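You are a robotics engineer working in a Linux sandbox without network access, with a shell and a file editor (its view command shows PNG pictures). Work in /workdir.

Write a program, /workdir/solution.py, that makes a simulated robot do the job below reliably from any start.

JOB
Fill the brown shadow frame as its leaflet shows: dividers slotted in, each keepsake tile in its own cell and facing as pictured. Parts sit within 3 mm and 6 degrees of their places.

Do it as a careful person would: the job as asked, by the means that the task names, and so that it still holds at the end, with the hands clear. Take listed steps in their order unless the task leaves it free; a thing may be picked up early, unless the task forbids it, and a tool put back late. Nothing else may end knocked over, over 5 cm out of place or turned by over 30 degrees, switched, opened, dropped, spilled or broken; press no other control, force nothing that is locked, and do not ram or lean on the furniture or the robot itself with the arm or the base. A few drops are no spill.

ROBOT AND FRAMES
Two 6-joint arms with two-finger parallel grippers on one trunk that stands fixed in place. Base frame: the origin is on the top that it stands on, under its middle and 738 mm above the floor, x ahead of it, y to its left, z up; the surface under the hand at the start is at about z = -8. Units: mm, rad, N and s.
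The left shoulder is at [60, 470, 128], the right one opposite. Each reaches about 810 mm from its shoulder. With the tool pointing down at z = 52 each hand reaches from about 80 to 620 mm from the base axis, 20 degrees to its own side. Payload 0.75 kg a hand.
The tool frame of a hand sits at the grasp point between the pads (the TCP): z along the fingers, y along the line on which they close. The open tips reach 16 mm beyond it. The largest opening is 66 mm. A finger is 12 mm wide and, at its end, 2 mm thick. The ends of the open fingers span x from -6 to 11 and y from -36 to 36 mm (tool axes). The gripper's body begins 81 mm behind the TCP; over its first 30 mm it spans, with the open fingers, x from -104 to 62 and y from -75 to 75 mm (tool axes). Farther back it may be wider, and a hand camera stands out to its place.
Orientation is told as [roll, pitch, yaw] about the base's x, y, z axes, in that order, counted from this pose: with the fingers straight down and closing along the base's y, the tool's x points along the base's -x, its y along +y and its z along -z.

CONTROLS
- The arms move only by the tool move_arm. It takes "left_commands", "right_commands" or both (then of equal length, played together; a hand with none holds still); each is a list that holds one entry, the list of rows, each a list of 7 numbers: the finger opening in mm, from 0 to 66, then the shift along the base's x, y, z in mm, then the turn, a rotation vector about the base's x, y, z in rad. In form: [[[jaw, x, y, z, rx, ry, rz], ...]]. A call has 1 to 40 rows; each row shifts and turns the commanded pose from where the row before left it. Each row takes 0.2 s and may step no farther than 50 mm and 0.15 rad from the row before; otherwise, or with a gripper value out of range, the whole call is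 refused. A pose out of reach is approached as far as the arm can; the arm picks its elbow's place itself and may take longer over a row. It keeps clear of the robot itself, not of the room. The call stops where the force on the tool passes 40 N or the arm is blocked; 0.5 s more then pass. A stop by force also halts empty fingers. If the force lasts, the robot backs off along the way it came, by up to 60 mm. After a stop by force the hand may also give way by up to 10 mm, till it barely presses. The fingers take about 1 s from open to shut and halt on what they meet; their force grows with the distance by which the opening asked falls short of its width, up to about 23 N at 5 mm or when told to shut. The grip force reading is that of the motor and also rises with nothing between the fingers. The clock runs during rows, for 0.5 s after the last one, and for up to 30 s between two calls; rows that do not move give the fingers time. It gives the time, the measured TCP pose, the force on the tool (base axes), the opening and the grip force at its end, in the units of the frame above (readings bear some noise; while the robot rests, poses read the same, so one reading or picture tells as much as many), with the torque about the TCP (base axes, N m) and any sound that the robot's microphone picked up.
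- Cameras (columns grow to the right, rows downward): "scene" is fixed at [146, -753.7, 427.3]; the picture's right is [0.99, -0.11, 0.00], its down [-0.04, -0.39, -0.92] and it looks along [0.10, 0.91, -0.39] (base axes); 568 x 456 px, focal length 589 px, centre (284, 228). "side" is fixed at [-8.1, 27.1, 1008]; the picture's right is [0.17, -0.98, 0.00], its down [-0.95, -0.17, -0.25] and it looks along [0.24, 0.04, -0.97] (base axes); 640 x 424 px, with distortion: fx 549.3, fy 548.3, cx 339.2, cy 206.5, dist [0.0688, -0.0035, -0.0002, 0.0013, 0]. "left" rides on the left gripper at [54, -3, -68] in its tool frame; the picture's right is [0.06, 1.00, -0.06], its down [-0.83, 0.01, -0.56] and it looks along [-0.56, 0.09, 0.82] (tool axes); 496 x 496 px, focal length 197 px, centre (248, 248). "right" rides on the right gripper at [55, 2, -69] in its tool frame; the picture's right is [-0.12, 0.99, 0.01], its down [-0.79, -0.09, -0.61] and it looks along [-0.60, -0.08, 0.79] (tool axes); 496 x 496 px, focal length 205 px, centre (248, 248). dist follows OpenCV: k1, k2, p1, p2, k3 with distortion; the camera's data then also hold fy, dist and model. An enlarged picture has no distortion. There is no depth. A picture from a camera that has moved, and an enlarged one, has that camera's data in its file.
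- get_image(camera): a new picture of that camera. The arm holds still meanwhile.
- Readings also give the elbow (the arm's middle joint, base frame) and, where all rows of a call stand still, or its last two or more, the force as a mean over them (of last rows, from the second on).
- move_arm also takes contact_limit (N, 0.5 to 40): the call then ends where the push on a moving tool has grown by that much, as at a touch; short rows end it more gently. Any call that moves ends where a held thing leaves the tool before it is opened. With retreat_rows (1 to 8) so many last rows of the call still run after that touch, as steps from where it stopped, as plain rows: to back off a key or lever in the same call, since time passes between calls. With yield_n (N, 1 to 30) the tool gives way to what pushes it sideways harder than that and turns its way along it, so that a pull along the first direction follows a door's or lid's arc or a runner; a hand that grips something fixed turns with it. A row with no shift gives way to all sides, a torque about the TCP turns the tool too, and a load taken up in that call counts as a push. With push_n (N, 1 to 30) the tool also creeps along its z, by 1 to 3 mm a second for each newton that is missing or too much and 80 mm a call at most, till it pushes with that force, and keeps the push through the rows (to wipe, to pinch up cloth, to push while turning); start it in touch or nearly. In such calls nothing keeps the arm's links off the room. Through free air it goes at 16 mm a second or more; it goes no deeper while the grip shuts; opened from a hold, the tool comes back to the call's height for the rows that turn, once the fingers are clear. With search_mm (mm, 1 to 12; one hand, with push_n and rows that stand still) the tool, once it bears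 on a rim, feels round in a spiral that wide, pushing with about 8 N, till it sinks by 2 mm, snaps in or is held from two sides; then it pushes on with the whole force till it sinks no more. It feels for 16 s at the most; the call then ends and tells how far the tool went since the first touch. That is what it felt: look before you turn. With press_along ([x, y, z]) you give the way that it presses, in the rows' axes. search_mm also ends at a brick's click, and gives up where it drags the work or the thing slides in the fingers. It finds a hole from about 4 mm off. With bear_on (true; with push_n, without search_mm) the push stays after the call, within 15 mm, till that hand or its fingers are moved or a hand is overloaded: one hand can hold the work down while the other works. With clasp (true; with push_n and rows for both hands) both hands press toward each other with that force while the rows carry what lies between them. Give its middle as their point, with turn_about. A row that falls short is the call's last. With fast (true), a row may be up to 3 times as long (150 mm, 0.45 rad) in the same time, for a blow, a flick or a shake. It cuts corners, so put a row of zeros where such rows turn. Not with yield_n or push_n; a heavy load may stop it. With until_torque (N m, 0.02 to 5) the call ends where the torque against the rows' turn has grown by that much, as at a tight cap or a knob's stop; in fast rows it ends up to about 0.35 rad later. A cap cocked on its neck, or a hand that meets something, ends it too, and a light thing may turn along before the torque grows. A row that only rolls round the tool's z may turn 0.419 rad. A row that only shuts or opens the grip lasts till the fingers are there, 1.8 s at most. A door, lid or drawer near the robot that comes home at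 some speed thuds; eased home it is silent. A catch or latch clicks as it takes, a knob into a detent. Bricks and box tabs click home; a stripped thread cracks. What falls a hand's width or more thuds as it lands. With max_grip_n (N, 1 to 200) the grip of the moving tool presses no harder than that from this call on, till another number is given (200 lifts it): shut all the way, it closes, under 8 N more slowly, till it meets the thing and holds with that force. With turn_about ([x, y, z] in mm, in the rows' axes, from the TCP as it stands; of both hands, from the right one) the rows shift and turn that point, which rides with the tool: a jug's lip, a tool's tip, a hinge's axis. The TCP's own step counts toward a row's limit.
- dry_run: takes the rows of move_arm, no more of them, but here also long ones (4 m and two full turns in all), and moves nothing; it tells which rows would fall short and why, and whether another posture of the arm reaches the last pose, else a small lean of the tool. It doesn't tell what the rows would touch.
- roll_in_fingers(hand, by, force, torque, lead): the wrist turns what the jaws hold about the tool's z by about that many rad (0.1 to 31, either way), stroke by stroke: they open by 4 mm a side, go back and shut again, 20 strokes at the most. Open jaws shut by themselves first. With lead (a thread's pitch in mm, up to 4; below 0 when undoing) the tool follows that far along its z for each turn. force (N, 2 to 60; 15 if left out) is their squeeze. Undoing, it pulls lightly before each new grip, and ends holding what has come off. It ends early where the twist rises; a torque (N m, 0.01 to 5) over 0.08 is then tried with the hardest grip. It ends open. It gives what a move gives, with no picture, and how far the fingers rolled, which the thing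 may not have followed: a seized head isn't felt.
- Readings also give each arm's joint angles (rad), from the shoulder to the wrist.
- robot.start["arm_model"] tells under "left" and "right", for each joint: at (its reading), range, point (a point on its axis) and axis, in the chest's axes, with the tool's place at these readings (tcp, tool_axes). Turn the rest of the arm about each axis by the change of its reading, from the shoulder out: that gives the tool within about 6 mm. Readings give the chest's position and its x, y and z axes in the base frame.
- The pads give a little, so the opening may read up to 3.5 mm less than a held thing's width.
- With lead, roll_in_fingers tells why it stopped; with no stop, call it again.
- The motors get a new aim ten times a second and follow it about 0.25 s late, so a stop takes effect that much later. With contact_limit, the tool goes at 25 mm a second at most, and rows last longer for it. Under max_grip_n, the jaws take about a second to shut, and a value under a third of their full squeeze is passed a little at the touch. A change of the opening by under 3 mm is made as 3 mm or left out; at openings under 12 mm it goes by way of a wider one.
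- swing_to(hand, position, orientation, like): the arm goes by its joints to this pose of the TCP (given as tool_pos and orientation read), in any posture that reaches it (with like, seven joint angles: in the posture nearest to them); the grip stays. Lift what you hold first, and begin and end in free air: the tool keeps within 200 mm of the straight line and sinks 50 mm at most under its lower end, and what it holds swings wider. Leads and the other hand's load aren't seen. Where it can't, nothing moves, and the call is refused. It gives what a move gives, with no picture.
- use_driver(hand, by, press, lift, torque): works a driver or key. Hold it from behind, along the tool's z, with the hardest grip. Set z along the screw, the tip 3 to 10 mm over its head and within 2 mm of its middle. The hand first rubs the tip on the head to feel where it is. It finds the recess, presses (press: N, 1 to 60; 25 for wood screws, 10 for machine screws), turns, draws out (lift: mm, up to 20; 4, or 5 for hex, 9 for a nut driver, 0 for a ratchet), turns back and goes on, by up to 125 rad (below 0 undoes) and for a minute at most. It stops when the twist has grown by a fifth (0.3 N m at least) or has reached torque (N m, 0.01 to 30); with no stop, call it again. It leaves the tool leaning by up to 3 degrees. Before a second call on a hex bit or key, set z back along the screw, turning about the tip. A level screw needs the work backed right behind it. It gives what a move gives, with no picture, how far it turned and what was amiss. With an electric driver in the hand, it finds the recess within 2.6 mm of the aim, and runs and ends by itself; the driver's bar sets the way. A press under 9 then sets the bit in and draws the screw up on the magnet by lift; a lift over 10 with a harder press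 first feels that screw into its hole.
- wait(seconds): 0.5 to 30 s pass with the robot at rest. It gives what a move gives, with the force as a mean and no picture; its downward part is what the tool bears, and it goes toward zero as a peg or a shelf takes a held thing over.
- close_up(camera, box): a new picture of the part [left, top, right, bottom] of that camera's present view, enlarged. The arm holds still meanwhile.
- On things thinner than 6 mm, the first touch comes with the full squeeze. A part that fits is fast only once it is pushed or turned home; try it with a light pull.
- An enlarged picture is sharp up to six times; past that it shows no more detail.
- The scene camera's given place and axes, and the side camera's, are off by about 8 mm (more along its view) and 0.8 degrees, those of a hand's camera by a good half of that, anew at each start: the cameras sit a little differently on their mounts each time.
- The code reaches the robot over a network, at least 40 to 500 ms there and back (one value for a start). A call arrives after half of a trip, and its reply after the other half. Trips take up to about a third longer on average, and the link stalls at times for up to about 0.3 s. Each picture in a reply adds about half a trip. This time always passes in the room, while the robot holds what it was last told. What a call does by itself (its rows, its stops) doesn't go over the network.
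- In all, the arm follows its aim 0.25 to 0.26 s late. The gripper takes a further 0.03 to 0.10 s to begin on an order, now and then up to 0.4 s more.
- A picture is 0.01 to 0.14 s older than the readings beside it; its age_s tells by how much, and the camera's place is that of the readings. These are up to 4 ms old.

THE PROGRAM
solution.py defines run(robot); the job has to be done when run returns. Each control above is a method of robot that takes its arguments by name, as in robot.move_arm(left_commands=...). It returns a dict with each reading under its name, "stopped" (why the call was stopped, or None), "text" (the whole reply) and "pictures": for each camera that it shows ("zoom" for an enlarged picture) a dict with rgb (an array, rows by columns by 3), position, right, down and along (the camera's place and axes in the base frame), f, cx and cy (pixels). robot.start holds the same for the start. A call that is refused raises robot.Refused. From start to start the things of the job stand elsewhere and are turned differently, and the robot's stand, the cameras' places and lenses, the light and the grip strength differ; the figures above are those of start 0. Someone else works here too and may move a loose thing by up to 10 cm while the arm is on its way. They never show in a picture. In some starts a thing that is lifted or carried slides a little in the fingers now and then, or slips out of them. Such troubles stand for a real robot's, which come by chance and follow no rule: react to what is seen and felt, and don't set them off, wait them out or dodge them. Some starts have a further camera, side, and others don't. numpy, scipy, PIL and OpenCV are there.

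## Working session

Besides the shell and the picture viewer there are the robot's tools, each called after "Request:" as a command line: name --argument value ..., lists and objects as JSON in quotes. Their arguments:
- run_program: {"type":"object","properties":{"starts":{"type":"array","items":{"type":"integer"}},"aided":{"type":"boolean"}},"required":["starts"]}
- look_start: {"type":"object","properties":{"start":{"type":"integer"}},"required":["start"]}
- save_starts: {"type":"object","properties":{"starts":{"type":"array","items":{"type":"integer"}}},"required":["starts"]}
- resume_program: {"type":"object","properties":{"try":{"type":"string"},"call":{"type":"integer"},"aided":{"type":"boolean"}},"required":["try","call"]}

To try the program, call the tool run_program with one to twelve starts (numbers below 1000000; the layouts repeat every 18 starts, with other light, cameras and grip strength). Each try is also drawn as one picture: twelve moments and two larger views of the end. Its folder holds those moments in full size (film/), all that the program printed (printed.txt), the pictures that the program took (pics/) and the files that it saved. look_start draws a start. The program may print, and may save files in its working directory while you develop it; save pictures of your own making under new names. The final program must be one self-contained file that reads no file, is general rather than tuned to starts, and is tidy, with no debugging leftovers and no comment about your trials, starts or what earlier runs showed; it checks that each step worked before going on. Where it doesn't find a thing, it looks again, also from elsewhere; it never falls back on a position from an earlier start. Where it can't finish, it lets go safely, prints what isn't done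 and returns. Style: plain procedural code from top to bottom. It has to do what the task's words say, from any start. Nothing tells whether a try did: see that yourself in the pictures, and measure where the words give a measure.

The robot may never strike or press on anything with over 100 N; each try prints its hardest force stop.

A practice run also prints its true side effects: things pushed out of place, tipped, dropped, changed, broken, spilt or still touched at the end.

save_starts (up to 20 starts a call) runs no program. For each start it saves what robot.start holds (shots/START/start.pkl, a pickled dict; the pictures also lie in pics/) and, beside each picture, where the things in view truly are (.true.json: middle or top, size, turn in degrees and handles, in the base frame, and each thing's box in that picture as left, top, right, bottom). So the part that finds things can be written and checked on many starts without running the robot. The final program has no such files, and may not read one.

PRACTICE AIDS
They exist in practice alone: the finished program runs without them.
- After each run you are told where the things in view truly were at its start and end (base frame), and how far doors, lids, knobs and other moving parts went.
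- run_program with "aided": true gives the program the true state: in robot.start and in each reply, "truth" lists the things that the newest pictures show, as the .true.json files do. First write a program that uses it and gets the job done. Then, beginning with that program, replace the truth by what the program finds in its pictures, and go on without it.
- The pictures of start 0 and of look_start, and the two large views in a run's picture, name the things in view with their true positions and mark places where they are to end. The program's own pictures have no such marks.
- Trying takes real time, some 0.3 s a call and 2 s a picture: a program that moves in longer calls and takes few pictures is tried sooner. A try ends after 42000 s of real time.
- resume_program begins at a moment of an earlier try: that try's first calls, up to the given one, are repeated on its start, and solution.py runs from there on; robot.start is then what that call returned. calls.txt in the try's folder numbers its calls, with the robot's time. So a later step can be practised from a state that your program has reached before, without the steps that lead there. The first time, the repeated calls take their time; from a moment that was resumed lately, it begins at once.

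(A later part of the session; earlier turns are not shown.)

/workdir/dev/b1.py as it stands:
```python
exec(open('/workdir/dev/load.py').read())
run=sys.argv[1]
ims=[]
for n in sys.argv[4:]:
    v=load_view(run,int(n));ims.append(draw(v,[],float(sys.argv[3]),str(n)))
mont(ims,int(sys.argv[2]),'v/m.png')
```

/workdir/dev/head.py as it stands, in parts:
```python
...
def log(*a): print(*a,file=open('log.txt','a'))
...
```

```bash
cd /workdir && grep -v -E "^cal |^  stroke|^    frame|^    hold|^  sink|^  peck|^  sight" runs/044_start66/log.txt | cut -c1-130 | sed -n 3,150p
```

```text
fingers 26 0.7515923566878981 [ 0.58  0.63 -3.76] [-0.29 -0.05  0.17]
calibrated [2.03 1.48 2.5  1.58 3.1  1.61 1.18 1.4  1.56 1.87 1.06 1.17 1.3  1.01 1.7 ] [334.37  47.83  -8.04] 100.32903762363362 
way round -426.1051239016913 -79.67096237636639
leaflet [0.58, 0.58, 0.14, 0.14]
plan [0.14 0.07 0.16 0.16 0.17] heart0/0 spool2/0 truck4/0 photo6/0 star8/0
relocate stand 28 0.7720645070075989 0.9234234234234234 [ 0.52  1.41 -1.17 -0.09 -0.01 -4.85]
  divider long False 47 0.75 739 [142.4  239.08  10.28]
  divider long False 44 0.79 512 [109.6  237.16  10.69]
  divider short False 40 0.71 399 [181.61 238.3   10.52]
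  divider short False 40 0.76 394 [219.92 245.16  10.42]
== pick long left 0.1 [ -3.7   0.   24.3   0.    0.  180. ]
hover 31 0.82 249 [-0.04  0.12 -0.36 -0.02  0.1  -0.03]
shut 2.1 2.9 [ 1.11 -0.72  0.81  0.    0.    0.  ]
  stand stays? 0.89 0.83
seated? long 38 [0.98 0.98 0.98 0.98] [-0.09  0.15 -0.6  -0.42 -0.11 -0.01]
== pick stroke left 0.3 [-55.59  -9.3    1.  ] 5
hover 40 0.69 264 [-0.66  0.05 -0.22 -0.03  0.01  0.18]
  eased [ 0.2  0.9 -0.6] [ 0.64 -0.16 -0.74 -0.13 -0.    0.61] 
  up 
relocate stand 41 0.7918835878372192 0.9459459459459459 [-0.4  -0.57  0.04 -0.01 -0.07  0.27]
  divider long False 47 0.74 518 [109.07 255.15  12.21]
  divider short False 40 0.76 502 [184.24 238.08  12.63]
  divider short False 24 0.72 322 [221.7  245.25  12.07]
== pick long left 0.2 [ -3.7   0.   24.3   0.    0.  180. ]
hover 44 0.91 139 [ 1.97  0.63 -0.32 -0.03 -0.04 -0.07]
shut 1.9 2.9 [ 0.72  0.19  0.14  0.   -0.    0.  ]
  stand stays? 0.75 0.68
seated? long 51 [0.97 0.97 0.97 0.97] [-0.31  0.42 -0.36  1.19 -0.02 -0.04]
== pick short left 0.2 [ -3.7   0.   24.3   0.    0.  180. ]
hover 53 0.97 189 [ 1.01  2.11 -0.82 -0.01 -0.12 -0.16]
shut 1.9 2.9 [-0.19 -0.63  0.07  0.   -0.    0.  ]
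  stand stays? 0.97 0.94
seated? short 60 [0.9  0.9  0.89 0.9 ] [ 0.3   0.43  0.51  0.02 -0.02  0.04]
== pick short left 0.2 [ -3.7   0.   24.3   0.    0.  180. ]
hover 62 0.34 283 [-2.74 -4.28 -0.67  0.08 -0.08 -5.99]
relocate stand 63 0.7748510241508484 0.9493392070484582 [ 0.16  2.42 -0.49  0.07  0.01  0.08]
  divider short True 32 0.93 239 [182.37 237.01   3.63]
== pick short left 2.0 [-29.38  12.17  11.02  -0.   125.34 129.19]
hover 68 0.81 198 [-0.51 -3.73 -0.61 -0.02 -0.09 -0.28]
  pressing [-2.   3.1 15.8] [-2.66 -1.01  3.87]
  pressing [ 0.5 -1.5 -1.1] [-2.15  0.09  3.89]
shut 2.1 21.4 [-0.31 -2.13 -3.89  0.   -0.    0.  ]
set down True [181.07  -1.88  -0.89]
relocate stand 69 0.8459131121635437 0.9846153846153847 [ 0.51  1.66 -0.03 -0.01  0.01 -0.12]
  divider short True 38 0.99 267 [192.48  -1.87  -5.72]
  divider long True 21 0.69 287 [278.64  37.63  25.15]
== pick short right 0.2 [-49.21  12.5   10.65 -90.02  -0.    -0.  ]
hover 72 0.89 179 [-0.98 -0.7   0.93 -0.03 -0.   -0.05]
  pressing [ 1.1 -2.   4.3] [0.   0.92 1.34]
  pressing [-0.5 -0.6  2.7] [0.09 0.81 1.33]
shut 20.7 21.3 [-0.78 -0.02 -1.35  0.    0.   -0.  ]
STOP stopped in row 7 (right hand): the held thing left the tool; the commanded pose is now the measured one []
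set down False [179.08  -0.91  -3.25]
relocate stand 73 0.8431666493415833 0.9887387387387387 [-0.15 -0.15 -0.02 -0.01  0.12 -0.04]
  divider short True 40 1.0 268 [201.78  -1.66  -5.55]
  divider long True 26 0.01 306 [327.93 156.07  -6.78]
  divider long True 25 0.06 295 [339.69 152.03  -1.35]
  divider short True 25 0.81 16 [315.4  136.3    3.73]
== pick short right 0.3 [ 56.61  12.48  10.67 -89.9    0.     0.  ]
hover 76 0.96 240 [-0.25 -0.44  0.82 -0.01  0.02 -0.11]
  pressing [ 0.1 -0.5  7.1] [ 0.35 -0.19  1.18]
  pressing [-0.2 -1.   0.5] [ 0.74 -0.4   1.17]
shut 20.7 21.3 [ 0.31 -0.82 -1.16  0.   -0.    0.  ]
  offered 78 0.92 220 [-1.37  1.47  0.11  4.99  0.3   0.65]
hover 79 0.97 160 [ 0.18 -0.62 -0.07 -0.06 -0.15  0.09]
HEARD : thud
stopped in row 6 (right hand): the held thing left th
STOP stopped in row 6 (right hand): the held thing left the tool; the commanded pose is now the measured one []
shut 0.0 2.9 [ 0.4  -2.1  -4.07  0.   -0.   -0.  ]
set down False [219.07  -0.38 119.27]
relocate stand 80 0.8430467844009399 0.984304932735426 [ 0.21 -0.1   0.04  0.04 -0.06  0.  ]
  divider long True 22 0.36 311 [417.41  70.96   5.76]
  divider long True 35 0.08 537 [419.48  76.62  -0.58]
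  divider long True 34 0.17 469 [415.49  66.3   10.39]
  divider long True 33 0.29 760 [433.71 138.01  -3.95]
  divider long True 31 0.05 326 [423.86  78.25  -7.52]
  divider long True 28 0.37 534 [413.02  62.96  17.31]
  divider long True 35 0.11 507 [419.19  82.86  -2.58]
  divider long True 33 0.1 505 [419.93  60.26   4.15]
  divider long True 32 0.29 751 [433.63 143.79  -5.5 ]
  divider long True 31 0.07 510 [420.4   82.31  -4.91]
  divider long True 26 0.19 511 [415.11  55.55  15.15]
  divider long False 26 0.43 764 [430.92 142.75  -9.09]
  divider long True 22 0.32 310 [418.28  67.08   5.27]
  divider long True 36 0.1 575 [421.87  64.72  -0.76]
  divider long True 34 0.18 494 [417.92  58.01   8.7 ]
  divider long True 32 0.08 326 [425.7   69.42  -7.89]
  divider long True 31 0.29 761 [434.89 141.41  -6.82]
  divider long True 27 0.17 438 [413.96  52.59  25.2 ]
  divider long True 26 0.48 728 [430.05 152.6  -10.14]
  divider long True 35 0.1 533 [419.37  72.17   0.92]
  divider long True 34 0.17 498 [417.23  57.98   9.94]
  divider long True 31 0.29 775 [434.25 135.95  -4.75]
  divider long True 30 0.05 319 [425.05  70.8   -7.5 ]
  divider long True 28 0.42 689 [415.09  56.74  18.07]
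  divider long True 26 0.42 536 [432.47 141.64  -6.7 ]
  divider long True 35 0.11 578 [420.25  69.26   1.3 ]
  divider long True 34 0.13 524 [420.99  59.16   3.39]
  divider long True 33 0.29 761 [434.17 138.13  -4.27]
  divider long True 32 0.08 328 [425.63  67.81  -7.07]
  divider long True 28 0.44 740 [414.8   62.34  17.52]
  divider long True 25 0.59 748 [440.91 140.22   4.68]
  divider long True 21 0.56 217 [368.39  55.2   -2.63]
  divider long True 35 0.1 542 [419.26  73.58   0.79]
  divider long True 33 0.3 759 [433.24 140.    -3.77]
  divider long True 33 0.16 496 [416.81  57.35  11.45]
  divider long True 31 0.03 311 [423.85  77.2   -7.07]
  divider long True 29 0.4 613 [413.94  61.18  19.3 ]
  divider long True 21 0.58 219 [368.32  55.35  -2.54]
  divider long True 33 0.14 465 [417.77  56.43   9.59]
  divider long True 33 0.06 513 [418.28  77.7    0.62]
  divider long True 32 0.3 761 [433.43 137.37  -3.25]
  divider long True 29 0.07 328 [426.89  61.33  -6.97]
  divider long True 26 0.51 770 [414.69  55.91  21.3 ]
  divider long True 26 0.33 478 [429.37 149.32  -3.71]
  divider short True 23 0.97 209 [216.26  -2.93   8.  ]
== pick short left 0.9 [  49.21  -12.09   10.19    0.   -129.66  124.85]
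hover 233 0.93 345 [ 1.18 -0.75 -0.16 -0.62  0.08 -0.06]
  pressing [ 0.4 -0.8  0.8] [-0.78  1.19  0.59]
  pressing [ 0.7 -0.4  0. ] [-0.56  0.89 -0.  ]
shut 20.7 21.0 [ 0.67  0.72 -0.11  0.   -0.01  0.01]
  offered 235 0.76 218 [ 0.7   0.17 -0.27 -1.03  0.05 -0.2 ]
hover 236 0.72 147 [-0.4  -0.04  0.34 -1.38  0.19 -0.06]
shut 1.8 2.9 [ 0.33  0.23  0.55  0.    0.   -0.  ]
seated? short 242 [0.91 0.92 0.92 0.92] [ 0.19 -0.58  0.45  0.04 -0.08 -0.01]
tile heart 244 (0.99, 283, array([ 310.59, -113.73,   -8.36,   -0.38,   -0.33,   53.46]))
  facing [3.62 1.15]
== pick heart right 1.3 [ -0.     5.27  36.49  11.24 -11.24  89.49]
hover 245 0.6 249 [ 0.62  0.65  1.11  0.75 -0.5  -0.08]
shut 28.6 29.9 [ 0.08  0.69 -0.59  0.   -0.    0.  ]
seated? heart 252 [0.66 0.66 0.66 0.65] [ 0.33 -0.23  0.54  1.43 -0.05  0.38]
tile spool 254 (0.92, 289, array([ 173.39, -301.29,   -7.96,    0.15,   -0.03,  134.98]))
  facing [2.54 3.  ]
== pick spool right 2.7 [  3.13  -3.13  42.69  33.59 -13.91 131.54]
hover 255 0.52 299 [-1.36  2.17 -0.09  0.98  0.52  0.64]
shut 20.4 21.4 [ 0.63  0.48 -1.31  0.01  0.01  0.  ]
relocate frame 259 0.28857478499412537 0.16645326504481434 [-26.65 -26.59  -0.53   0.24  -0.18 -37.05]
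relocate frame 260 0.2848801910877228 0.18549511854951187 [-32.15 -28.41  -0.53   0.09  -0.08 -38.14]
STOP stopped in row 5 (right hand): the held thing left the tool; the commanded pose is now the measured one []
set down False [189.78 -11.31  15.22]
tile spool 261 (0.79, 242, array([203.64, -24.64,  -8.92,  -0.24,  -0.24,  -4.15]))
  facing [2.18 2.54]
== pick spool left 0.1 [ 0.    3.7  42.88  0.    0.   90.  ]
hover 262 0.71 270 [-0.08  0.37  1.42  0.39 -0.39  0.2 ]
shut 18.1 21.4 [-1.57  0.16  0.69  0.   -0.   -0.01]
relocate frame 265 0.2876220643520355 0.39503386004514673 [-35.45  -5.91  -0.25  -0.01  -0.16   0.9 ]
relocate frame 266 0.28123486042022705 0.4057142857142857 [-36.08  -6.33  -0.16  -0.14  -0.4    0.73]
relocate frame 267 0.2890133559703827 0.476775956284153 [-35.42  -6.51   0.     0.07   0.04   0.55]
```

```bash
cd /workdir && grep -n -A32 "== pick spool right 2.7" runs/044_start66/log.txt | cut -c1-130; python3 dev/b1.py runs/044_start66 4 0.6 252 255 256 257 258 259 260 261 264 265 266 267
```

```text
233:== pick spool right 2.7 [  3.13  -3.13  42.69  33.59 -13.91 131.54]
234-hover 255 0.52 299 [-1.36  2.17 -0.09  0.98  0.52  0.64]
235-shut 20.4 21.4 [ 0.63  0.48 -1.31  0.01  0.01  0.  ]
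236-    hold 256 [0.31 0.45] 271 [ 0.67 -0.96  1.62 -0.05  0.42 -0.15]
237-    frame 257 0.48 198 [18.14 -4.63 -0.65 -0.22 -0.53  0.54]
238-relocate frame 259 0.28857478499412537 0.16645326504481434 [-26.65 -26.59  -0.53   0.24  -0.18 -37.05]
239-relocate frame 260 0.2848801910877228 0.18549511854951187 [-32.15 -28.41  -0.53   0.09  -0.08 -38.14]
240-STOP stopped in row 5 (right hand): the held thing left the tool; the commanded pose is now the measured one []
241-set down False [189.78 -11.31  15.22]
242-tile spool 261 (0.79, 242, array([203.64, -24.64,  -8.92,  -0.24,  -0.24,  -4.15]))
243-  facing [2.18 2.54]
244-== pick spool left 0.1 [ 0.    3.7  42.88  0.    0.   90.  ]
245-hover 262 0.71 270 [-0.08  0.37  1.42  0.39 -0.39  0.2 ]
246-shut 18.1 21.4 [-1.57  0.16  0.69  0.   -0.   -0.01]
247-    hold 263 [0.02 0.48] 203 [-0.26  1.58  2.27 -0.09  0.48 -0.57]
248-    frame 264 0.27 268 [-0.24 -6.05 -1.12  0.05 -0.12  0.41]
249-relocate frame 265 0.2876220643520355 0.39503386004514673 [-35.45  -5.91  -0.25  -0.01  -0.16   0.9 ]
250-relocate frame 266 0.28123486042022705 0.4057142857142857 [-36.08  -6.33  -0.16  -0.14  -0.4    0.73]
251-relocate frame 267 0.2890133559703827 0.476775956284153 [-35.42  -6.51   0.     0.07   0.04   0.55]
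252-set down True [188.39  -0.31  -8.08]
253-tile spool 268 (0.88, 243, array([188.67,  -0.57,  -7.63,  -0.04,  -0.09,   0.23]))
254-  facing [2.7  2.59]
255-== pick spool left 0.8 [ 3.7   0.   42.88  0.    0.    0.  ]
256-hover 269 0.77 264 [-0.14  0.15  0.18  0.08 -0.4   0.02]
257-shut 18.6 21.4 [ 0.14  0.01  0.71 -0.   -0.    0.  ]
258-    hold 270 [0.17 0.54] 189 [ 1.5  -0.29  0.99 -0.34 -0.26 -0.29]
259-    frame 271 0.09 487 [-12.04  -4.19  -1.6    0.    -0.2   -2.46]
260-set down True [188.84  -0.71  -8.13]
261-tile spool 275 (0.89, 243, array([189.32,  -0.57,  -7.88,  -0.07,  -0.07,   0.4 ]))
262-  facing [2.77 2.55]
263-== pick spool left 1.3 [ -3.7    0.    42.88   0.     0.   180.  ]
264-hover 276 0.73 269 [-0.7   0.01  0.71  0.11  0.87  0.01]
265-shut 18.4 21.4 [-0.44  1.75 -0.17  0.   -0.   -0.  ]
```

View /workdir/v/m.png

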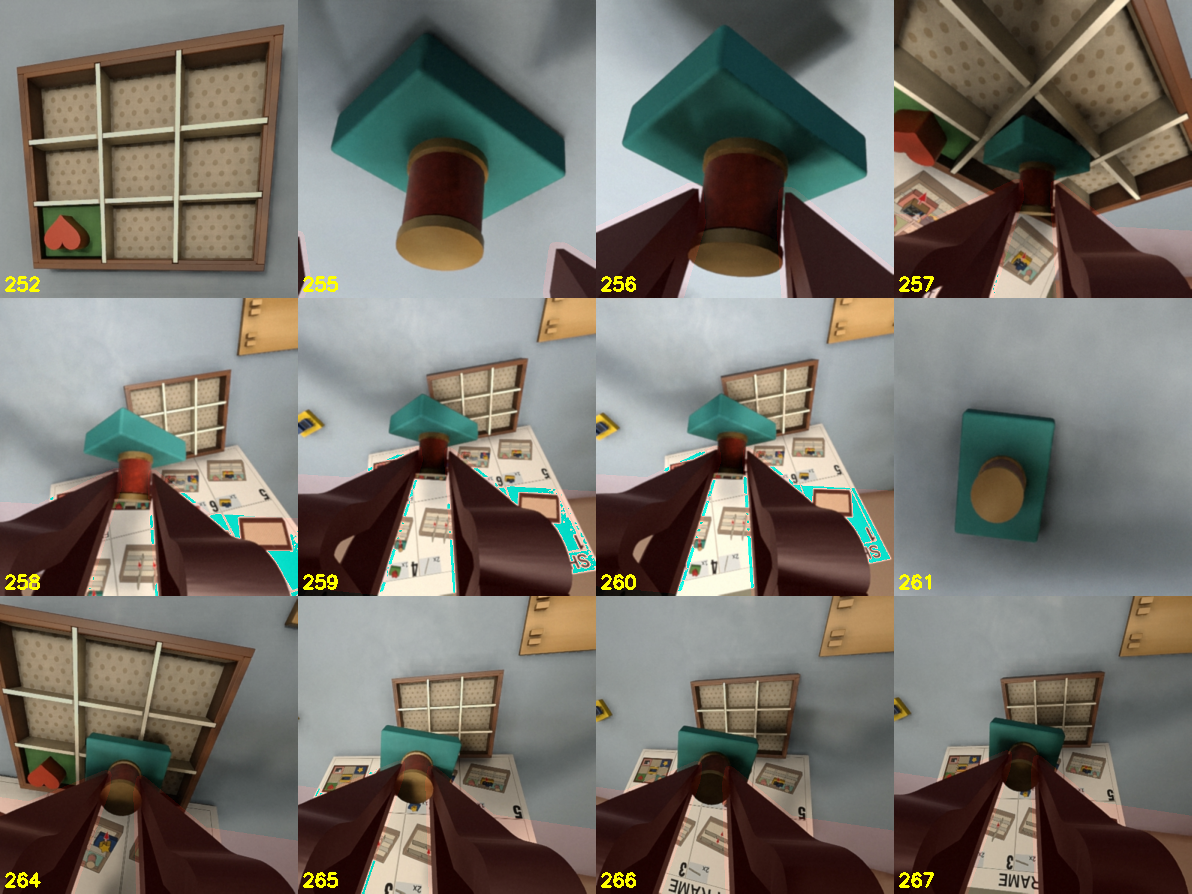

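```bash
cd /workdir && ls runs/044_start66 runs/044_start66/film; head -c 600 runs/044_start66/calls.txt; python3 - <<'E'
L=open('/workdir/runs/044_start66/calls.txt').read().split('\n')
n=0
for i,l in enumerate(L):
    if 'close_up' in l:
        n+=1
        if n==256: a=i
        if n==257: b=i
for l in L[a-2:b+1]: print(l[:1500])
E
```

```text
runs/044_start66:
calls.txt
film
film.png
log.txt
pics
printed.txt
solution.py
views
worlds

runs/044_start66/film:
00_0s.png
01_80s.png
02_206s.png
03_323s.png
04_620s.png
05_951s.png
06_1355s.png
07_1886s.png
08_2613s.png
09_3052s.png
10_3563s.png
11_3952s.png
1 0.3 s dry_run
2 3.3 s move_arm
3 3.7 s dry_run
4 6.4 s move_arm
5 6.7 s close_up
6 7.3 s dry_run
7 9.5 s move_arm
8 9.9 s close_up
9 10.4 s dry_run
10 12.7 s move_arm
11 13.1 s close_up
12 13.6 s dry_run
13 16.1 s move_arm
14 16.5 s close_up
15 17.1 s dry_run
16 20.5 s move_arm
17 20.9 s dry_run
18 24.0 s move_arm
19 24.4 s close_up
20 24.9 s dry_run
21 27.2 s move_arm
22 27.5 s close_up
23 28.1 s dry_run
24 30.3 s move_arm
25 30.7 s close_up
26 31.2 s dry_run
27 33.7 s move_arm
28 34.0 s close_up
29 38.4 s dry_run
30 41.1 s move_arm
31 41.4 s close_up
32 42.6 s dry_run
33 46.5 s move_arm
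341088 3027.4 s dry_run
1089 3029.9 s move_arm
1090 3030.2 s close_up
1091 3032.7 s move_arm
1092 3033.1 s dry_run
1093 3037.7 s move_arm
1094 3038.1 s close_up
```

```bash
cd /workdir && cat src/20_arm.py src/60_moves.py
```

```text
# ---------------------------------------------------------------- arms

JOINTS = [0, 1, 3, 4, 5, 6]
OPEN, WALL_Y = 66.0, 582.0
SLACK = np.array([0.004, 0.011, 0.008, 0.003, 0.003, 0.006])
STIFFNESS = np.repeat((220e3, 40e3), 3)
# The hand as balls in the tool's frame: x, y, z and radius.
HAND = np.array([(3, 0, 4, 12), (0, 0, -22, 20), (0, 45, -45, 22), (0, -45, -45, 22), (0, 0, -65, 28), (0, 55, -90, 25),
                 (0, -55, -90, 25), (54, 0, -78, 22), (-75, 0, -108, 35), (0, 0, -130, 45), (0, 0, -200, 45)])


def camera_pose(picture):
    axes = np.c_[picture["right"], picture["down"], picture["along"]]
    return pose(Rotation.from_matrix(axes).as_matrix(), picture["position"])


def make_arm(robot, name):
    """All that is known of one arm. "q" are its joints as read, "aim" as commanded; read plus "offset" is true."""
    start = robot.start
    model = start["arm_model"][name]
    chest = pose(Rotation.from_matrix(np.transpose(start["chest axes"])).as_matrix(), start["chest position"])
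    home = chest @ pose(Rotation.from_matrix(np.transpose(model["tool_axes"])).as_matrix(), model["tcp"])
    lens = start["pictures"].get(name) or robot.get_image(camera=name)["pictures"][name]
    arm = dict(robot=robot, name=name, side=1 if name == "left" else -1, home=home, lens=lens,
               zero=np.array(model["at"])[JOINTS], range=np.array(model["range"])[JOINTS],
               points=apply(chest, model["point"])[JOINTS], axes=unit(np.array(model["axis"])[JOINTS] @ chest[:3, :3].T),
               told_mount=inv(home) @ camera_pose(lens), offset=np.zeros(6), jaw=OPEN)
    arm["mount"] = arm["told_mount"]
    take_reading(arm, start)
    reset_aim(arm)
    return arm


def forward(arm, q):
    """The tool's pose at these joint angles, its Jacobian, and the places of the joints."""
    chain = np.eye(4)
    points, axes = np.zeros((2, 6, 3))
    for j, (point, axis) in enumerate(zip(arm["points"], arm["axes"])):
        points[j], axes[j] = apply(chain, point), chain[:3, :3] @ axis
        turn = rot(axis * (q[j] - arm["zero"][j]))
        chain = chain @ pose(turn, point - turn @ point)
    tool = chain @ arm["home"]
    return tool, np.c_[np.cross(axes, tool[:3, 3] - points), axes].T, points


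def inverse(arm, goal, q):
    for _ in range(25):
        tool, jacobian, _ = forward(arm, q)
        step = np.linalg.lstsq(jacobian, difference(goal, tool), rcond=None)[0]
        q = q + step * min(1, 0.4 / (np.abs(step).max() + 1e-12))
        if np.abs(step).max() < 1e-6:
            break
    return q


def elbow_room(arm, q):
    """How far the elbow, swinging round to here, stays from the left base plate's outer side, where a wall may begin."""
    swing = min(q[0], np.pi / 2)
    return WALL_Y - arm["points"][0, 1] - (25 - 300 * np.sin(q[1])) * np.sin(swing) - 25 * abs(np.cos(swing))


def joints_for(arm, goal):
    """The read joint angles that truly bring the tool to a pose, or None where that is not comfortably in reach."""
    out = apply(goal, (0, 0, -200)) - arm["points"][1]
    q = np.array([np.arctan2(out[1], out[0]) * arm["axes"][0, 2], 0.1, 1.6, 0.0, 1.44, 0.0])
    q[5] = wrapped(yaw_of(goal) - yaw_of(forward(arm, q)[0])) * np.sign(forward(arm, q)[1][5, 5])
    q = wrapped(inverse(arm, goal, q))
    reached = np.abs(difference(goal, forward(arm, q)[0])).max() < 1e-3 and q[2] > 0.5 and q[4] > 0.2
    q = q - arm["offset"]
    inside = np.all(q > arm["range"][:, 0] + 0.1) and np.all(q < arm["range"][:, 1] - 0.1)
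    return q if reached and inside and elbow_room(arm, q) > 0 else None


def tool_pose(arm):
    return forward(arm, arm["q"] + arm["offset"])[0]


def balls(arm, q):
    """The hand and the links as balls in the base frame."""
    tool, _, joints = forward(arm, q + arm["offset"])
    links = np.linspace(joints[[1, 2]], joints[[2, 4]], 7).reshape(-1, 3)
    return np.vstack([np.c_[apply(tool, HAND[:, :3]), HAND[:, 3]], np.c_[links, np.full(len(links), 45)]])


def take_reading(arm, reply):
    name = arm["name"]
    turn = Rotation.from_euler("xyz", reply[name + "_orientation"]).as_matrix() @ DOWN
    arm["q"] = inverse(arm, pose(turn, reply[name + "_tool_pos"]), np.array(reply[name + "_joint angles"])[JOINTS])
    arm["opening"] = reply[name + "_opening"]
    arm["force"], arm["torque"] = np.array(reply[name + "_force"]), 1000 * np.array(reply[name + "_torque"])


def reset_aim(arm):
    """Count further rows from where the arm now stands, as the robot does after a stop."""
    arm.update(aim=arm["q"], command=forward(arm, arm["q"])[0], sag=np.zeros(6))


def rows_through(arm, aims):
    """The rows that lead through these joint angles, and the pose they end at. The robot rounds rows, so this does too."""
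    rows, command = [], arm["command"]
    for q in aims:
        step = difference(forward(arm, q)[0], command)
        step /= max(1, norm(step[:3]) / 49, norm(step[3:]) / 0.148)
        step = np.r_[step[:3].round(1), step[3:].round(4)]
        rows.append([float(arm["jaw"])] + step.tolist())
        command = nudged(command, step, command[:3, 3])
    return {arm["name"] + "_commands": [rows]}, command


def send(arm, aims, **options):
    """Command a list of joint angles. Tells whether all of them were played."""
    for first in range(0, len(aims), 40):
        part = aims[first:first + 40]
        rows, command = rows_through(arm, part)
        if np.abs(part[-1] - arm["aim"]).max() > 0.15 and "would fall short" in arm["robot"].dry_run(**rows)["text"]:
            log("DRY", arm["robot"].dry_run(**rows)["text"][:300])  # DEV
            reset_aim(arm)
            return False
        reply = arm["robot"].move_arm(**rows, **options)
        for each in (arm, arm["other"]):
            take_reading(each, reply)
        arm["aim"], arm["command"] = part[-1], command
        if "heard" in reply["text"]: log("HEARD", reply["text"].split("heard")[1][:60])  # DEV
        if reply["stopped"] or "out of reach" in reply["text"]:
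            log("STOP", reply["stopped"], [l for l in reply["text"].split("\n") if "out of reach" in l])  # DEV
            for each in (arm, arm["other"]):
                reset_aim(each)
            return False
    return True


def line_of_joints(arm, q_from, q_to, pace):
    """Joint angles, one set a row, that carry the tool along a straight line and ease in and out."""
    a, b = (forward(arm, q + arm["offset"])[0] for q in (q_from, q_to))
    marks = [forward(arm, q)[0] for q in np.linspace(q_from, q_to, 9)]
    turn = 8 * max(norm(difference(v, u)[3:]) for u, v in zip(marks, marks[1:]))
    speeds = np.r_[0.4, np.ones(int(max(norm(b[:3, 3] - a[:3, 3]) / pace, turn / 0.12))), 0.6, 0.3, 0.1]
    line = []
    for part in np.cumsum(speeds) / speeds.sum():
        q = q_from + (q_to - q_from) * part + arm["offset"]
        goal = pose(forward(arm, q)[0][:3, :3], a[:3, 3] + (b[:3, 3] - a[:3, 3]) * part)
        line.append(inverse(arm, goal, q) - arm["offset"])
    return line


def aims_along(arm, q_to, pace):
    """Aims for a straight way: each joint is led by its sag, and by its friction's slack in the way that it turns."""
    line = np.array([arm["q"]] + line_of_joints(arm, arm["q"], q_to, pace))
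    ways = np.clip((line[1:] - line[np.maximum(np.arange(len(line) - 1) - 3, 0)]) / 0.004, -1, 1)
    return list(line[1:] + arm["sag"] + ways * SLACK), ways[-1]


def glide(arm, goal, pace=30):
    """Move straight to a pose through free air."""
    q_to = joints_for(arm, goal)
    if q_to is None:
        return False
    aims, ways = aims_along(arm, q_to, pace)
    done = send(arm, aims + aims[-1:])
    arm["sag"] += done * 0.7 * np.abs(ways) * np.clip(q_to - arm["q"], -0.03, 0.03)
    return done


def descent(arm, goal, drop):
    """The joint angles at a pose and a drop above it, and the way that each joint last turns on coming down."""
    q_to, q_up = (inverse(arm, shift(0, 0, z) @ goal, arm["q"] + arm["offset"]) - arm["offset"] for z in (0, drop))
    return q_to, q_up, np.where(q_to - q_up > -2e-4 * drop, 1, -1)


def lower(arm, goal, shake=0.0):
    """Go on down to a pose just below; shake (rad) rocks the arm meanwhile, to work a part loose that sticks."""
    q_to, _, ways = descent(arm, goal, 8)
    count = int(norm(difference(goal, tool_pose(arm))[:3]) / 2.5) + 2
    aims = list(np.linspace(arm["aim"], q_to + arm["sag"] + ways * SLACK, count + 1)[1:])
    for k in range(16 * (shake > 0)):
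        rocking = np.sin(k * np.array([0.9, 0, 0, 1.3, 1.7, 0.7])) * (SLACK + shake * np.array([0.5, 0, 0, 0.5, 1.5, 2]))
        aims.append(q_to + arm["sag"] + ways * SLACK * (0, 1, 1, 0, 0, 0) + rocking)
    return send(arm, aims + [aims[count - 1]])


def settle(arm, goal, points, within, tries):
    """Bring points that ride with the tool to where they are with the tool at its goal, sideways and in height.

    The hand comes down in the same way each time, so that friction leaves the same miss, which is learnt.
    """
    q_to, q_up, ways = descent(arm, goal, 8)
    for n in range(tries):
        rise, _ = aims_along(arm, q_up, 30)
        back = q_up + arm["sag"] - ways * (SLACK + 0.003)
        down = q_up + np.outer((0, 0.3, 0.6, 0.8, 0.93, 1, 1), q_to - q_up) + arm["sag"] + ways * SLACK
        if not send(arm, rise[:-2] + [back, back] + list(down)):
            return False
        miss = np.abs(apply(tool_pose(arm), points) - apply(goal, points))
        STEPS.append((arm["name"], n, q_to - arm["q"], d6(tool_pose(arm), goal), miss.max(0)))  # DEV
        if norm(miss[:, :2], axis=1).max() < within[0] and miss[:, 2].max() < within[1]:
            return True
        arm["sag"] += max(0.35, 0.85 / (n + 1) ** 0.6) * np.clip(q_to - arm["q"], -0.03, 0.03)
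    return False


def bear_down(arm, goal, point, force):
    """Go to a pose, and lead each joint by as much as it gives when a point of the hand presses down with this force."""
    q = inverse(arm, goal, arm["q"] + arm["offset"]) - arm["offset"]
    load = np.r_[0, 0, -force, np.cross(point - goal[:3, 3], (0, 0, -force))]
    return send(arm, [q + arm["sag"] + load @ forward(arm, q)[1] / STIFFNESS] * 3)


def relax(arm):
    """Take the lead out of each joint till the hand bears on nothing, so that it doesn't spring aside when it comes free."""
    lead = -np.r_[arm["force"], arm["torque"]] @ forward(arm, arm["q"])[1] / STIFFNESS
    return send(arm, list(np.linspace(arm["aim"], arm["aim"] - lead, 20)))


def set_jaw(arm, opening, **options):
    arm["jaw"] = float(np.clip(opening, 0, OPEN))
    return send(arm, [arm["aim"]] * 4, **options)
# ---------------------------------------------------------------- moving clear of things

STANDS = np.array([(0, 0, 10, 55), (0, 0, 60, 42)] + [(-10 - 0.42 * h, 0, 100 + h, 24 + 0.2 * h) for h in range(0, 420, 30)]
                  + [(60, y, z, r) for y in (-470, 470) for z, r in ((30, 100), (120, 83))])


def clearance(world, tool):
    """How far the hand, as a set of balls, stays from the robot's own stands and from the leaflet."""
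    points = apply(tool, HAND[:, :3])
    gaps = (norm(points[:, None] - STANDS[:, :3], axis=2) - STANDS[:, 3]).min(1)
    if world.get("leaflet"):
        local = apply(inv(world["leaflet"]["pose"] @ SHEET), points)
        outside = np.c_[np.abs(local[:, :2]) - SHEET_HALF - 12, local[:, 2]]
        gaps = np.minimum(gaps, norm(np.maximum(outside, 0), axis=1))
    return (gaps - HAND[:, 3]).min()


def raised(arm, tool, height):
    """The pose at that height or above, moved out from the shoulder or in toward it as far as the arm needs."""
    outward = unit((tool[:3, 3] - arm["points"][1]) * (1, 1, 0))
    for out in (0, 20, -20, 40, -40, 60, 90, 120):
        goal = shift(*(out * outward + (0, 0, max(0, height - tool[2, 3])))) @ tool
        if joints_for(arm, goal) is not None:
            return goal
    return tool


def gap_between(some, others):
    return (norm(some[:, None, :3] - others[:, :3], axis=2) - some[:, 3:] - others[:, 3]).min()


def arm_room(world, arm, q):
    """What is left of the margins round an arm: to the stands, the leaflet, the wall and the other arm."""
    gap = gap_between(balls(arm, q), balls(arm["other"], arm["other"]["q"]))
    return min(clearance(world, forward(arm, q + arm["offset"])[0]), elbow_room(arm, q) + 12, gap - world["gap"])


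def route_room(world, arm, route):
    joints = [arm["q"]] + [joints_for(arm, goal) for goal in route]
    if any(q is None for q in joints):
        return -np.inf
    return min(arm_room(world, arm, q) for a, b in zip(joints, joints[1:]) for q in line_of_joints(arm, a, b, 25))


def travel(world, arm, goal):
    """Rise above the things on the table, go across, by a detour if need be, and come down to the goal."""
    now, height = tool_pose(arm), world["table"] + 105
    up = [raised(arm, now, height)] if now[2, 3] < height - 10 else []
    down = [raised(arm, goal, height)] if goal[2, 3] < height - 10 else []
    detours = [[pointing_down(x, y * arm["side"], z, 0)] for x, y, z in ((210, 170, height), (230, 200, 250))]
    for detour in [[]] + detours:
        route = up + detour + down + [goal]
        if route_room(world, arm, route) > min(3, arm_room(world, arm, arm["q"]) - 3):
            return all(glide(arm, stop) for stop in route)
    log("no route", arm["name"], now[:3, 3], goal[:3, 3])  # DEV
    return False


def park(world, arm):
    goal = pointing_down(300, 370 * arm["side"], 275, 0)
    return norm(difference(goal, tool_pose(arm))[:3]) < 30 or travel(world, arm, goal)


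def visit(world, points, offset, margin=12, arms=None, alone=True):
    """Bring a camera as near as may be to an offset from these points, and take their picture. None if no hand can."""
    target, steps = points.mean(0), (0, -40, 40, -85, 85, -135, 135, -200, 200)
    options = [(arm, target + offset + step) for arm in arms or world["arms"].values() for step in grid(steps, steps, (0, 70))]
    options.sort(key=lambda option: norm(option[1] - target - offset) + 0.2 * norm(option[1] - option[0]["command"][:3, 3]))
    goals = ((arm, facing(arm, eye, target, 0)) for arm, eye in options if eye[1] * arm["side"] > -70)
    goals = ((arm, goal) for arm, goal in goals if clearance(world, goal) > 15 and joints_for(arm, goal) is not None)
    for arm, goal in itertools.islice(goals, 20):
        if (not alone or park(world, arm["other"])) and travel(world, arm, goal):
            return look(arm, points, margin)
    return None
```

```bash
cd /workdir && cat > dev/fmove.py <<'E'
import sys,re,numpy as np
for run in sys.argv[1:]:
    print(run);first=True;prev=''
    for l in open(run+'/log.txt'):
        if l.startswith('== pick'): pick=' '.join(l.split()[2:5])
        if l.startswith('    frame'):
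            v=np.array(l.split('[')[1].strip(']\n').split(),float)
            if (not prev.startswith('    frame')) and np.hypot(v[0],v[1])>2.8: print('  ',pick,'|',prev[:12].strip(),'|',l.strip())
        if l.startswith('relocate frame'): print('  ',l.strip())
        prev=l
E
python3 dev/fmove.py runs/044_start{54,55,56,57,58,60,61,63,68} | cut -c1-150
```

```text
runs/044_start54
runs/044_start55
runs/044_start56
   heart right 0.6 | hold 83 | frame 84 0.68 428 [ 1.27  3.07  1.33  0.15 -0.32 -0.27]
   heart right 0.6 | peck (0, 0 | frame 87 0.52 309 [-0.02  3.07  0.75 -0.31 -0.17 -0.07]
runs/044_start57
runs/044_start58
   long left 1.2 | sink 0 [ 1 | frame 41 0.98 822 [-0.68 -2.75  0.06 -0.01 -0.12 -0.07]
runs/044_start60
   star right 3.2 | sink 0 [ 0 | frame 126 0.91 807 [-17.05   1.96   0.64   0.39  -0.12   0.07]
runs/044_start61
   short left 0.2 | sink 0 [ 1 | frame 59 0.83 834 [ 0.72 -3.96  2.59  0.18 -0.22  0.07]
   short left 0.2 | stand stay | frame 63 0.77 402 [ 0.2   3.04 -1.43 -0.07  0.4  -0.03]
   spool right 2.8 | sink 0 [-0 | frame 88 0.79 679 [ 2.12 -1.92  2.32 -0.02 -0.32 -0.33]
   photo right 0.2 | sink 0 [-0 | frame 108 0.74 568 [ 5.07 -3.5  -6.75  0.45 -0.2   0.13]
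   star right 1.3 | hold 112 | frame 113 0.87 343 [-5.24  3.7   6.36 -0.34  0.01 -0.25]
runs/044_start63
   heart right 0.2 | sink 0 [-1 | frame 78 0.89 842 [-1.27 -2.63  0.79 -0.37 -0.13 -0.77]
   star right 1.3 | sink 1 [-0 | frame 128 0.72 462 [ 4.9  -2.85  0.77  0.06 -0.3   0.85]
runs/044_start68
   short left 0.1 | sink 0 [ 0 | frame 68 0.9 816 [-3.34  0.08  0.16  0.21  0.39 -0.01]
```

```bash
cd /workdir && grep -A75 "== pick spool right" runs/044_start56/log.txt | cut -c1-130 | head -50; tail -12 runs/044_start56/log.txt;  tail -12 runs/044_start68/log.txt
```

```text
== pick spool right 2.6 [  4.42  -0.    44.54  44.53  -0.   174.4 ]
hover 91 0.66 268 [-0.66 -1.03 -0.06 -0.14  0.92  0.  ]
shut 21.2 22.4 [-0.04  0.37 -0.17  0.   -0.   -0.  ]
    hold 92 [0.14 0.55] 222 [-0.91 -0.34  0.6  -0.59 -0.28 -0.03]
    frame 93 0.9 287 [ 0.64 -0.48 -0.81  0.03  0.13  0.21]
    frame 94 0.88 272 [-0.31  0.07  0.01  0.05  0.07  0.06]
    hold 95 [0.28 0.48] 220 [-0.72  0.14  0.52  0.27  0.95 -0.84]
  sight [ 0.04 -0.59 27.53 -0.1   0.89 -0.78] held [-1.58 -0.19  0.93 -0.32  0.5  -0.88]
  peck (0, 0) 3 [ 0.31  0.25 25.85  0.08 -0.05  0.03]
    frame 96 0.87 254 [ 0.24  0.09 -0.29 -0.   -0.05 -0.01]
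    hold 97 [0.22 0.51] 196 [ 1.29  0.   -0.22  0.13 -2.63 -0.26]
  sight [-0.08 -0.31 19.8   0.28 -2.46 -0.15] held [-0.3  -0.21  0.7  -0.21 -2.13 -1.14]
  peck (0, 0) 0 [-0.47 -0.21 25.04 -0.04  0.06  0.06]
    frame 98 0.87 253 [-0.01  0.12  0.07 -0.03  0.07  0.04]
    hold 99 [0.2  0.54] 196 [ 2.39  0.35  0.75  0.2  -2.33 -0.67]
  sight [ 1.08 -0.25 20.24  0.32 -2.04 -0.6 ] held [ 2.07  0.1   1.54 -0.02 -4.47 -1.8 ]
  peck (0, 0) 3 [-0.15 -0.21 25.05 -0.07  0.04  0.03]
    frame 100 0.86 251 [ 0.35 -0.48 -0.15  0.02  0.1   0.15]
    hold 101 [0.2  0.56] 210 [ 4.54 -0.09 -0.78  0.04 -7.94  1.72]
  sight [ 2.09  0.37 18.69  0.09 -7.69  1.67] held [  6.65  -0.13   1.12  -0.17 -12.4   -0.07]
  peck (0.6, 0) 0 [ 0.74  0.08 25.62 -0.04 -0.21  0.14]
    frame 102 0.88 232 [ 0.37 -0.56 -0.2  -0.02  0.06  0.1 ]
    hold 103 [0.11 0.49] 238 [-0.31  0.53 -0.87  0.32 -5.63  0.39]
  sight [-0.3   0.84 18.79  0.47 -5.71  0.49] held [  6.54   0.4    0.2    0.11 -18.03   0.36]
  peck (-0.6, 0) 3 [-0.4   0.35 24.88 -0.01  0.01 -0.13]
    frame 104 0.89 225 [-0.22 -0.1  -0.38 -0.06 -0.02  0.07]
    hold 105 [0.27 0.5 ] 234 [ 3.31  0.17  0.15  0.12 -5.65  0.02]
  sight [ 1.23  0.55 20.04  0.26 -5.38 -0.02] held [  9.64   0.58   1.37   0.24 -23.69   0.4 ]
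  peck (0, 0.6) 8 [ 0.06  0.75 25.58 -0.01 -0.25  0.11]
    frame 106 0.84 210 [ 0.57 -0.74  0.85  0.24 -0.28 -0.28]
    hold 107 [0.28 0.49] 220 [ 3.52 -0.67  0.36 -0.08 -4.78 -0.82]
  sight [ 0.58  0.05 20.3  -0.21 -4.25 -0.36] held [ 12.72  -0.07   3.11   0.35 -28.46  -0.44]
  peck (0, -0.6) 2 [ 0.12 -0.72 24.34  0.07  0.   -0.03]
    frame 108 0.73 185 [-0.25  0.18  0.2  -0.05 -0.26 -0.04]
    hold 109 [0.15 0.42] 208 [ 2.36 -0.32  0.16 -0.18 -3.92 -1.37]
  sight [ 1.19 -1.59 21.52 -0.09 -3.11 -1.41] held [ 14.72  -0.41   4.38   0.5  -32.37  -1.84]
  peck (0, 0) 0 [ 0.38 -0.07 24.3   0.28  0.11 -0.07]
    frame 110 0.74 167 [ 2.16 -0.97  0.12  0.1   0.11  0.13]
    hold 111 [0.07 0.38] 151 [ 8.92  0.41 -0.07 -0.04 -7.15  1.61]
  sight [ 4.8   0.99 20.04  0.1  -6.62  1.38] held [ 22.3   -0.29   9.1   -0.11 -39.52  -0.32]
  peck (1.1, 0.5) 8 [ 2.02  0.86 24.61 -0.22 -0.09 -0.09]
    frame 112 0.83 149 [ 0.35 -0.3   0.04  0.05  0.04 -0.18]
    hold 113 [0.12 0.37] 152 [ 0.69 -0.2   0.59 -2.41 -1.43 -0.54]
  sight [ 1.06  0.77 22.85 -2.44 -1.13 -0.23] held [ 22.46  -0.49   9.99  -2.24 -40.94  -1.67]
  peck (-1.1, -0.5) 0 [-0.85 -0.12 24.79  0.15 -0.3   0.05]
    frame 114 0.71 150 [-0.31  0.83  0.28 -0.06 -0.22  0.63]
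    hold 115 [0.34 0.35] 155 [ 0.17  0.07 -0.03 -0.04 -0.05 -0.2 ]
  sight [-1.7   0.31 25.55  0.55  0.74 -0.59] held [ 22.46  -0.49   9.99  -2.24 -40.94  -1.67]
  peck (0.5, -1.1) 0 [ 0.52 -0.82 25.56  0.32 -0.2  -0.27]
    frame 116 0.77 152 [-1.01  0.18  0.31  0.03  0.08 -0.1 ]
seated? star 160 [0.76 0.76 0.76 0.76] [-0.8   0.01  0.13 -0.54  0.05  0.16]
    frame 162 0.78 795 [-0.04 -0.05  0.07 -0.03  0.02 -0.01]
    frame 163 0.81 766 [ 0.8   0.37  0.06  0.21 -0.26  0.11]
seated? long 162 [0.87 0.87 0.87 0.87] [ 0.79  0.33  0.14 -0.14  0.02  0.02]
seated? long 162 [0.92 0.92 0.92 0.92] [ 0.79  0.54  0.16  0.16 -0.03  0.03]
seated? short 162 [0.99 1.   1.   0.99] [ 0.58 -0.3  -0.28  0.04 -0.06 -0.14]
seated? short 162 [0.97 0.91 0.97 0.97] [ 0.25 -0.79 -0.02 -0.42 -0.1  -0.01]
seated? heart 162 [0.57 0.59 0.58 0.57] [ 0.1  -0.74  0.26  0.91  0.31 -0.02]
seated? spool 162 [0.77 0.8  0.77 0.77] [-1.39  0.42  1.97  1.22  1.71  0.09]
seated? truck 162 [0.62 0.63 0.63 0.62] [-0.39 -0.19 -0.15 -0.43 -1.71 -0.72]
seated? photo 162 [0.73 0.73 0.73 0.73] [-1.03  0.16 -0.18 -0.32 -0.94  0.05]
seated? star 162 [0.77 0.77 0.77 0.77] [-0.75  0.03  0.12 -0.41 -0.03  0.16]
seated? star 118 [0.74 0.74 0.75 0.73] [-0.61 -0.71  0.58 -0.79  0.56 -0.17]
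    frame 120 0.9 615 [ 0.04  0.24 -0.12 -0.03  0.03 -0.03]
    frame 121 0.96 690 [ 0.47 -0.94  1.06  0.17  0.05 -0.09]
seated? long 120 [0.98 0.98 0.98 0.98] [ 0.42 -3.95  0.53 -8.48  0.28  0.09]
seated? long 120 [0.99 0.99 0.98 0.99] [ 0.78 -0.4  -0.27  0.27  0.27  0.03]
seated? short 120 [1. 1. 1. 1.] [ 0.48  0.2   0.41  0.04 -0.05  0.07]
seated? short 120 [1. 1. 1. 1.] [-0.01  0.52  0.68 -0.17 -0.18  0.03]
seated? heart 120 [0.71 0.71 0.71 0.71] [-0.9   1.56  0.91  1.29 -0.22  0.88]
seated? spool 120 [0.68 0.67 0.68 0.68] [-0.57 -0.53  0.59 -0.05  0.4   0.03]
seated? truck 120 [0.66 0.65 0.65 0.66] [ 0.45  0.56 -0.1  -1.06 -1.03 -0.17]
seated? photo 120 [0.76 0.77 0.76 0.76] [-0.69  1.14  0.36 -0.5   0.21 -0.15]
seated? star 120 [0.76 0.77 0.78 0.76] [-0.59 -0.61  0.54 -0.61  0.49 -0.15]
```

```bash
cd /workdir && python3 dev/b1.py runs/044_start56 3 0.8 94 95 96 97 100 101
```

```text
(no output)
```

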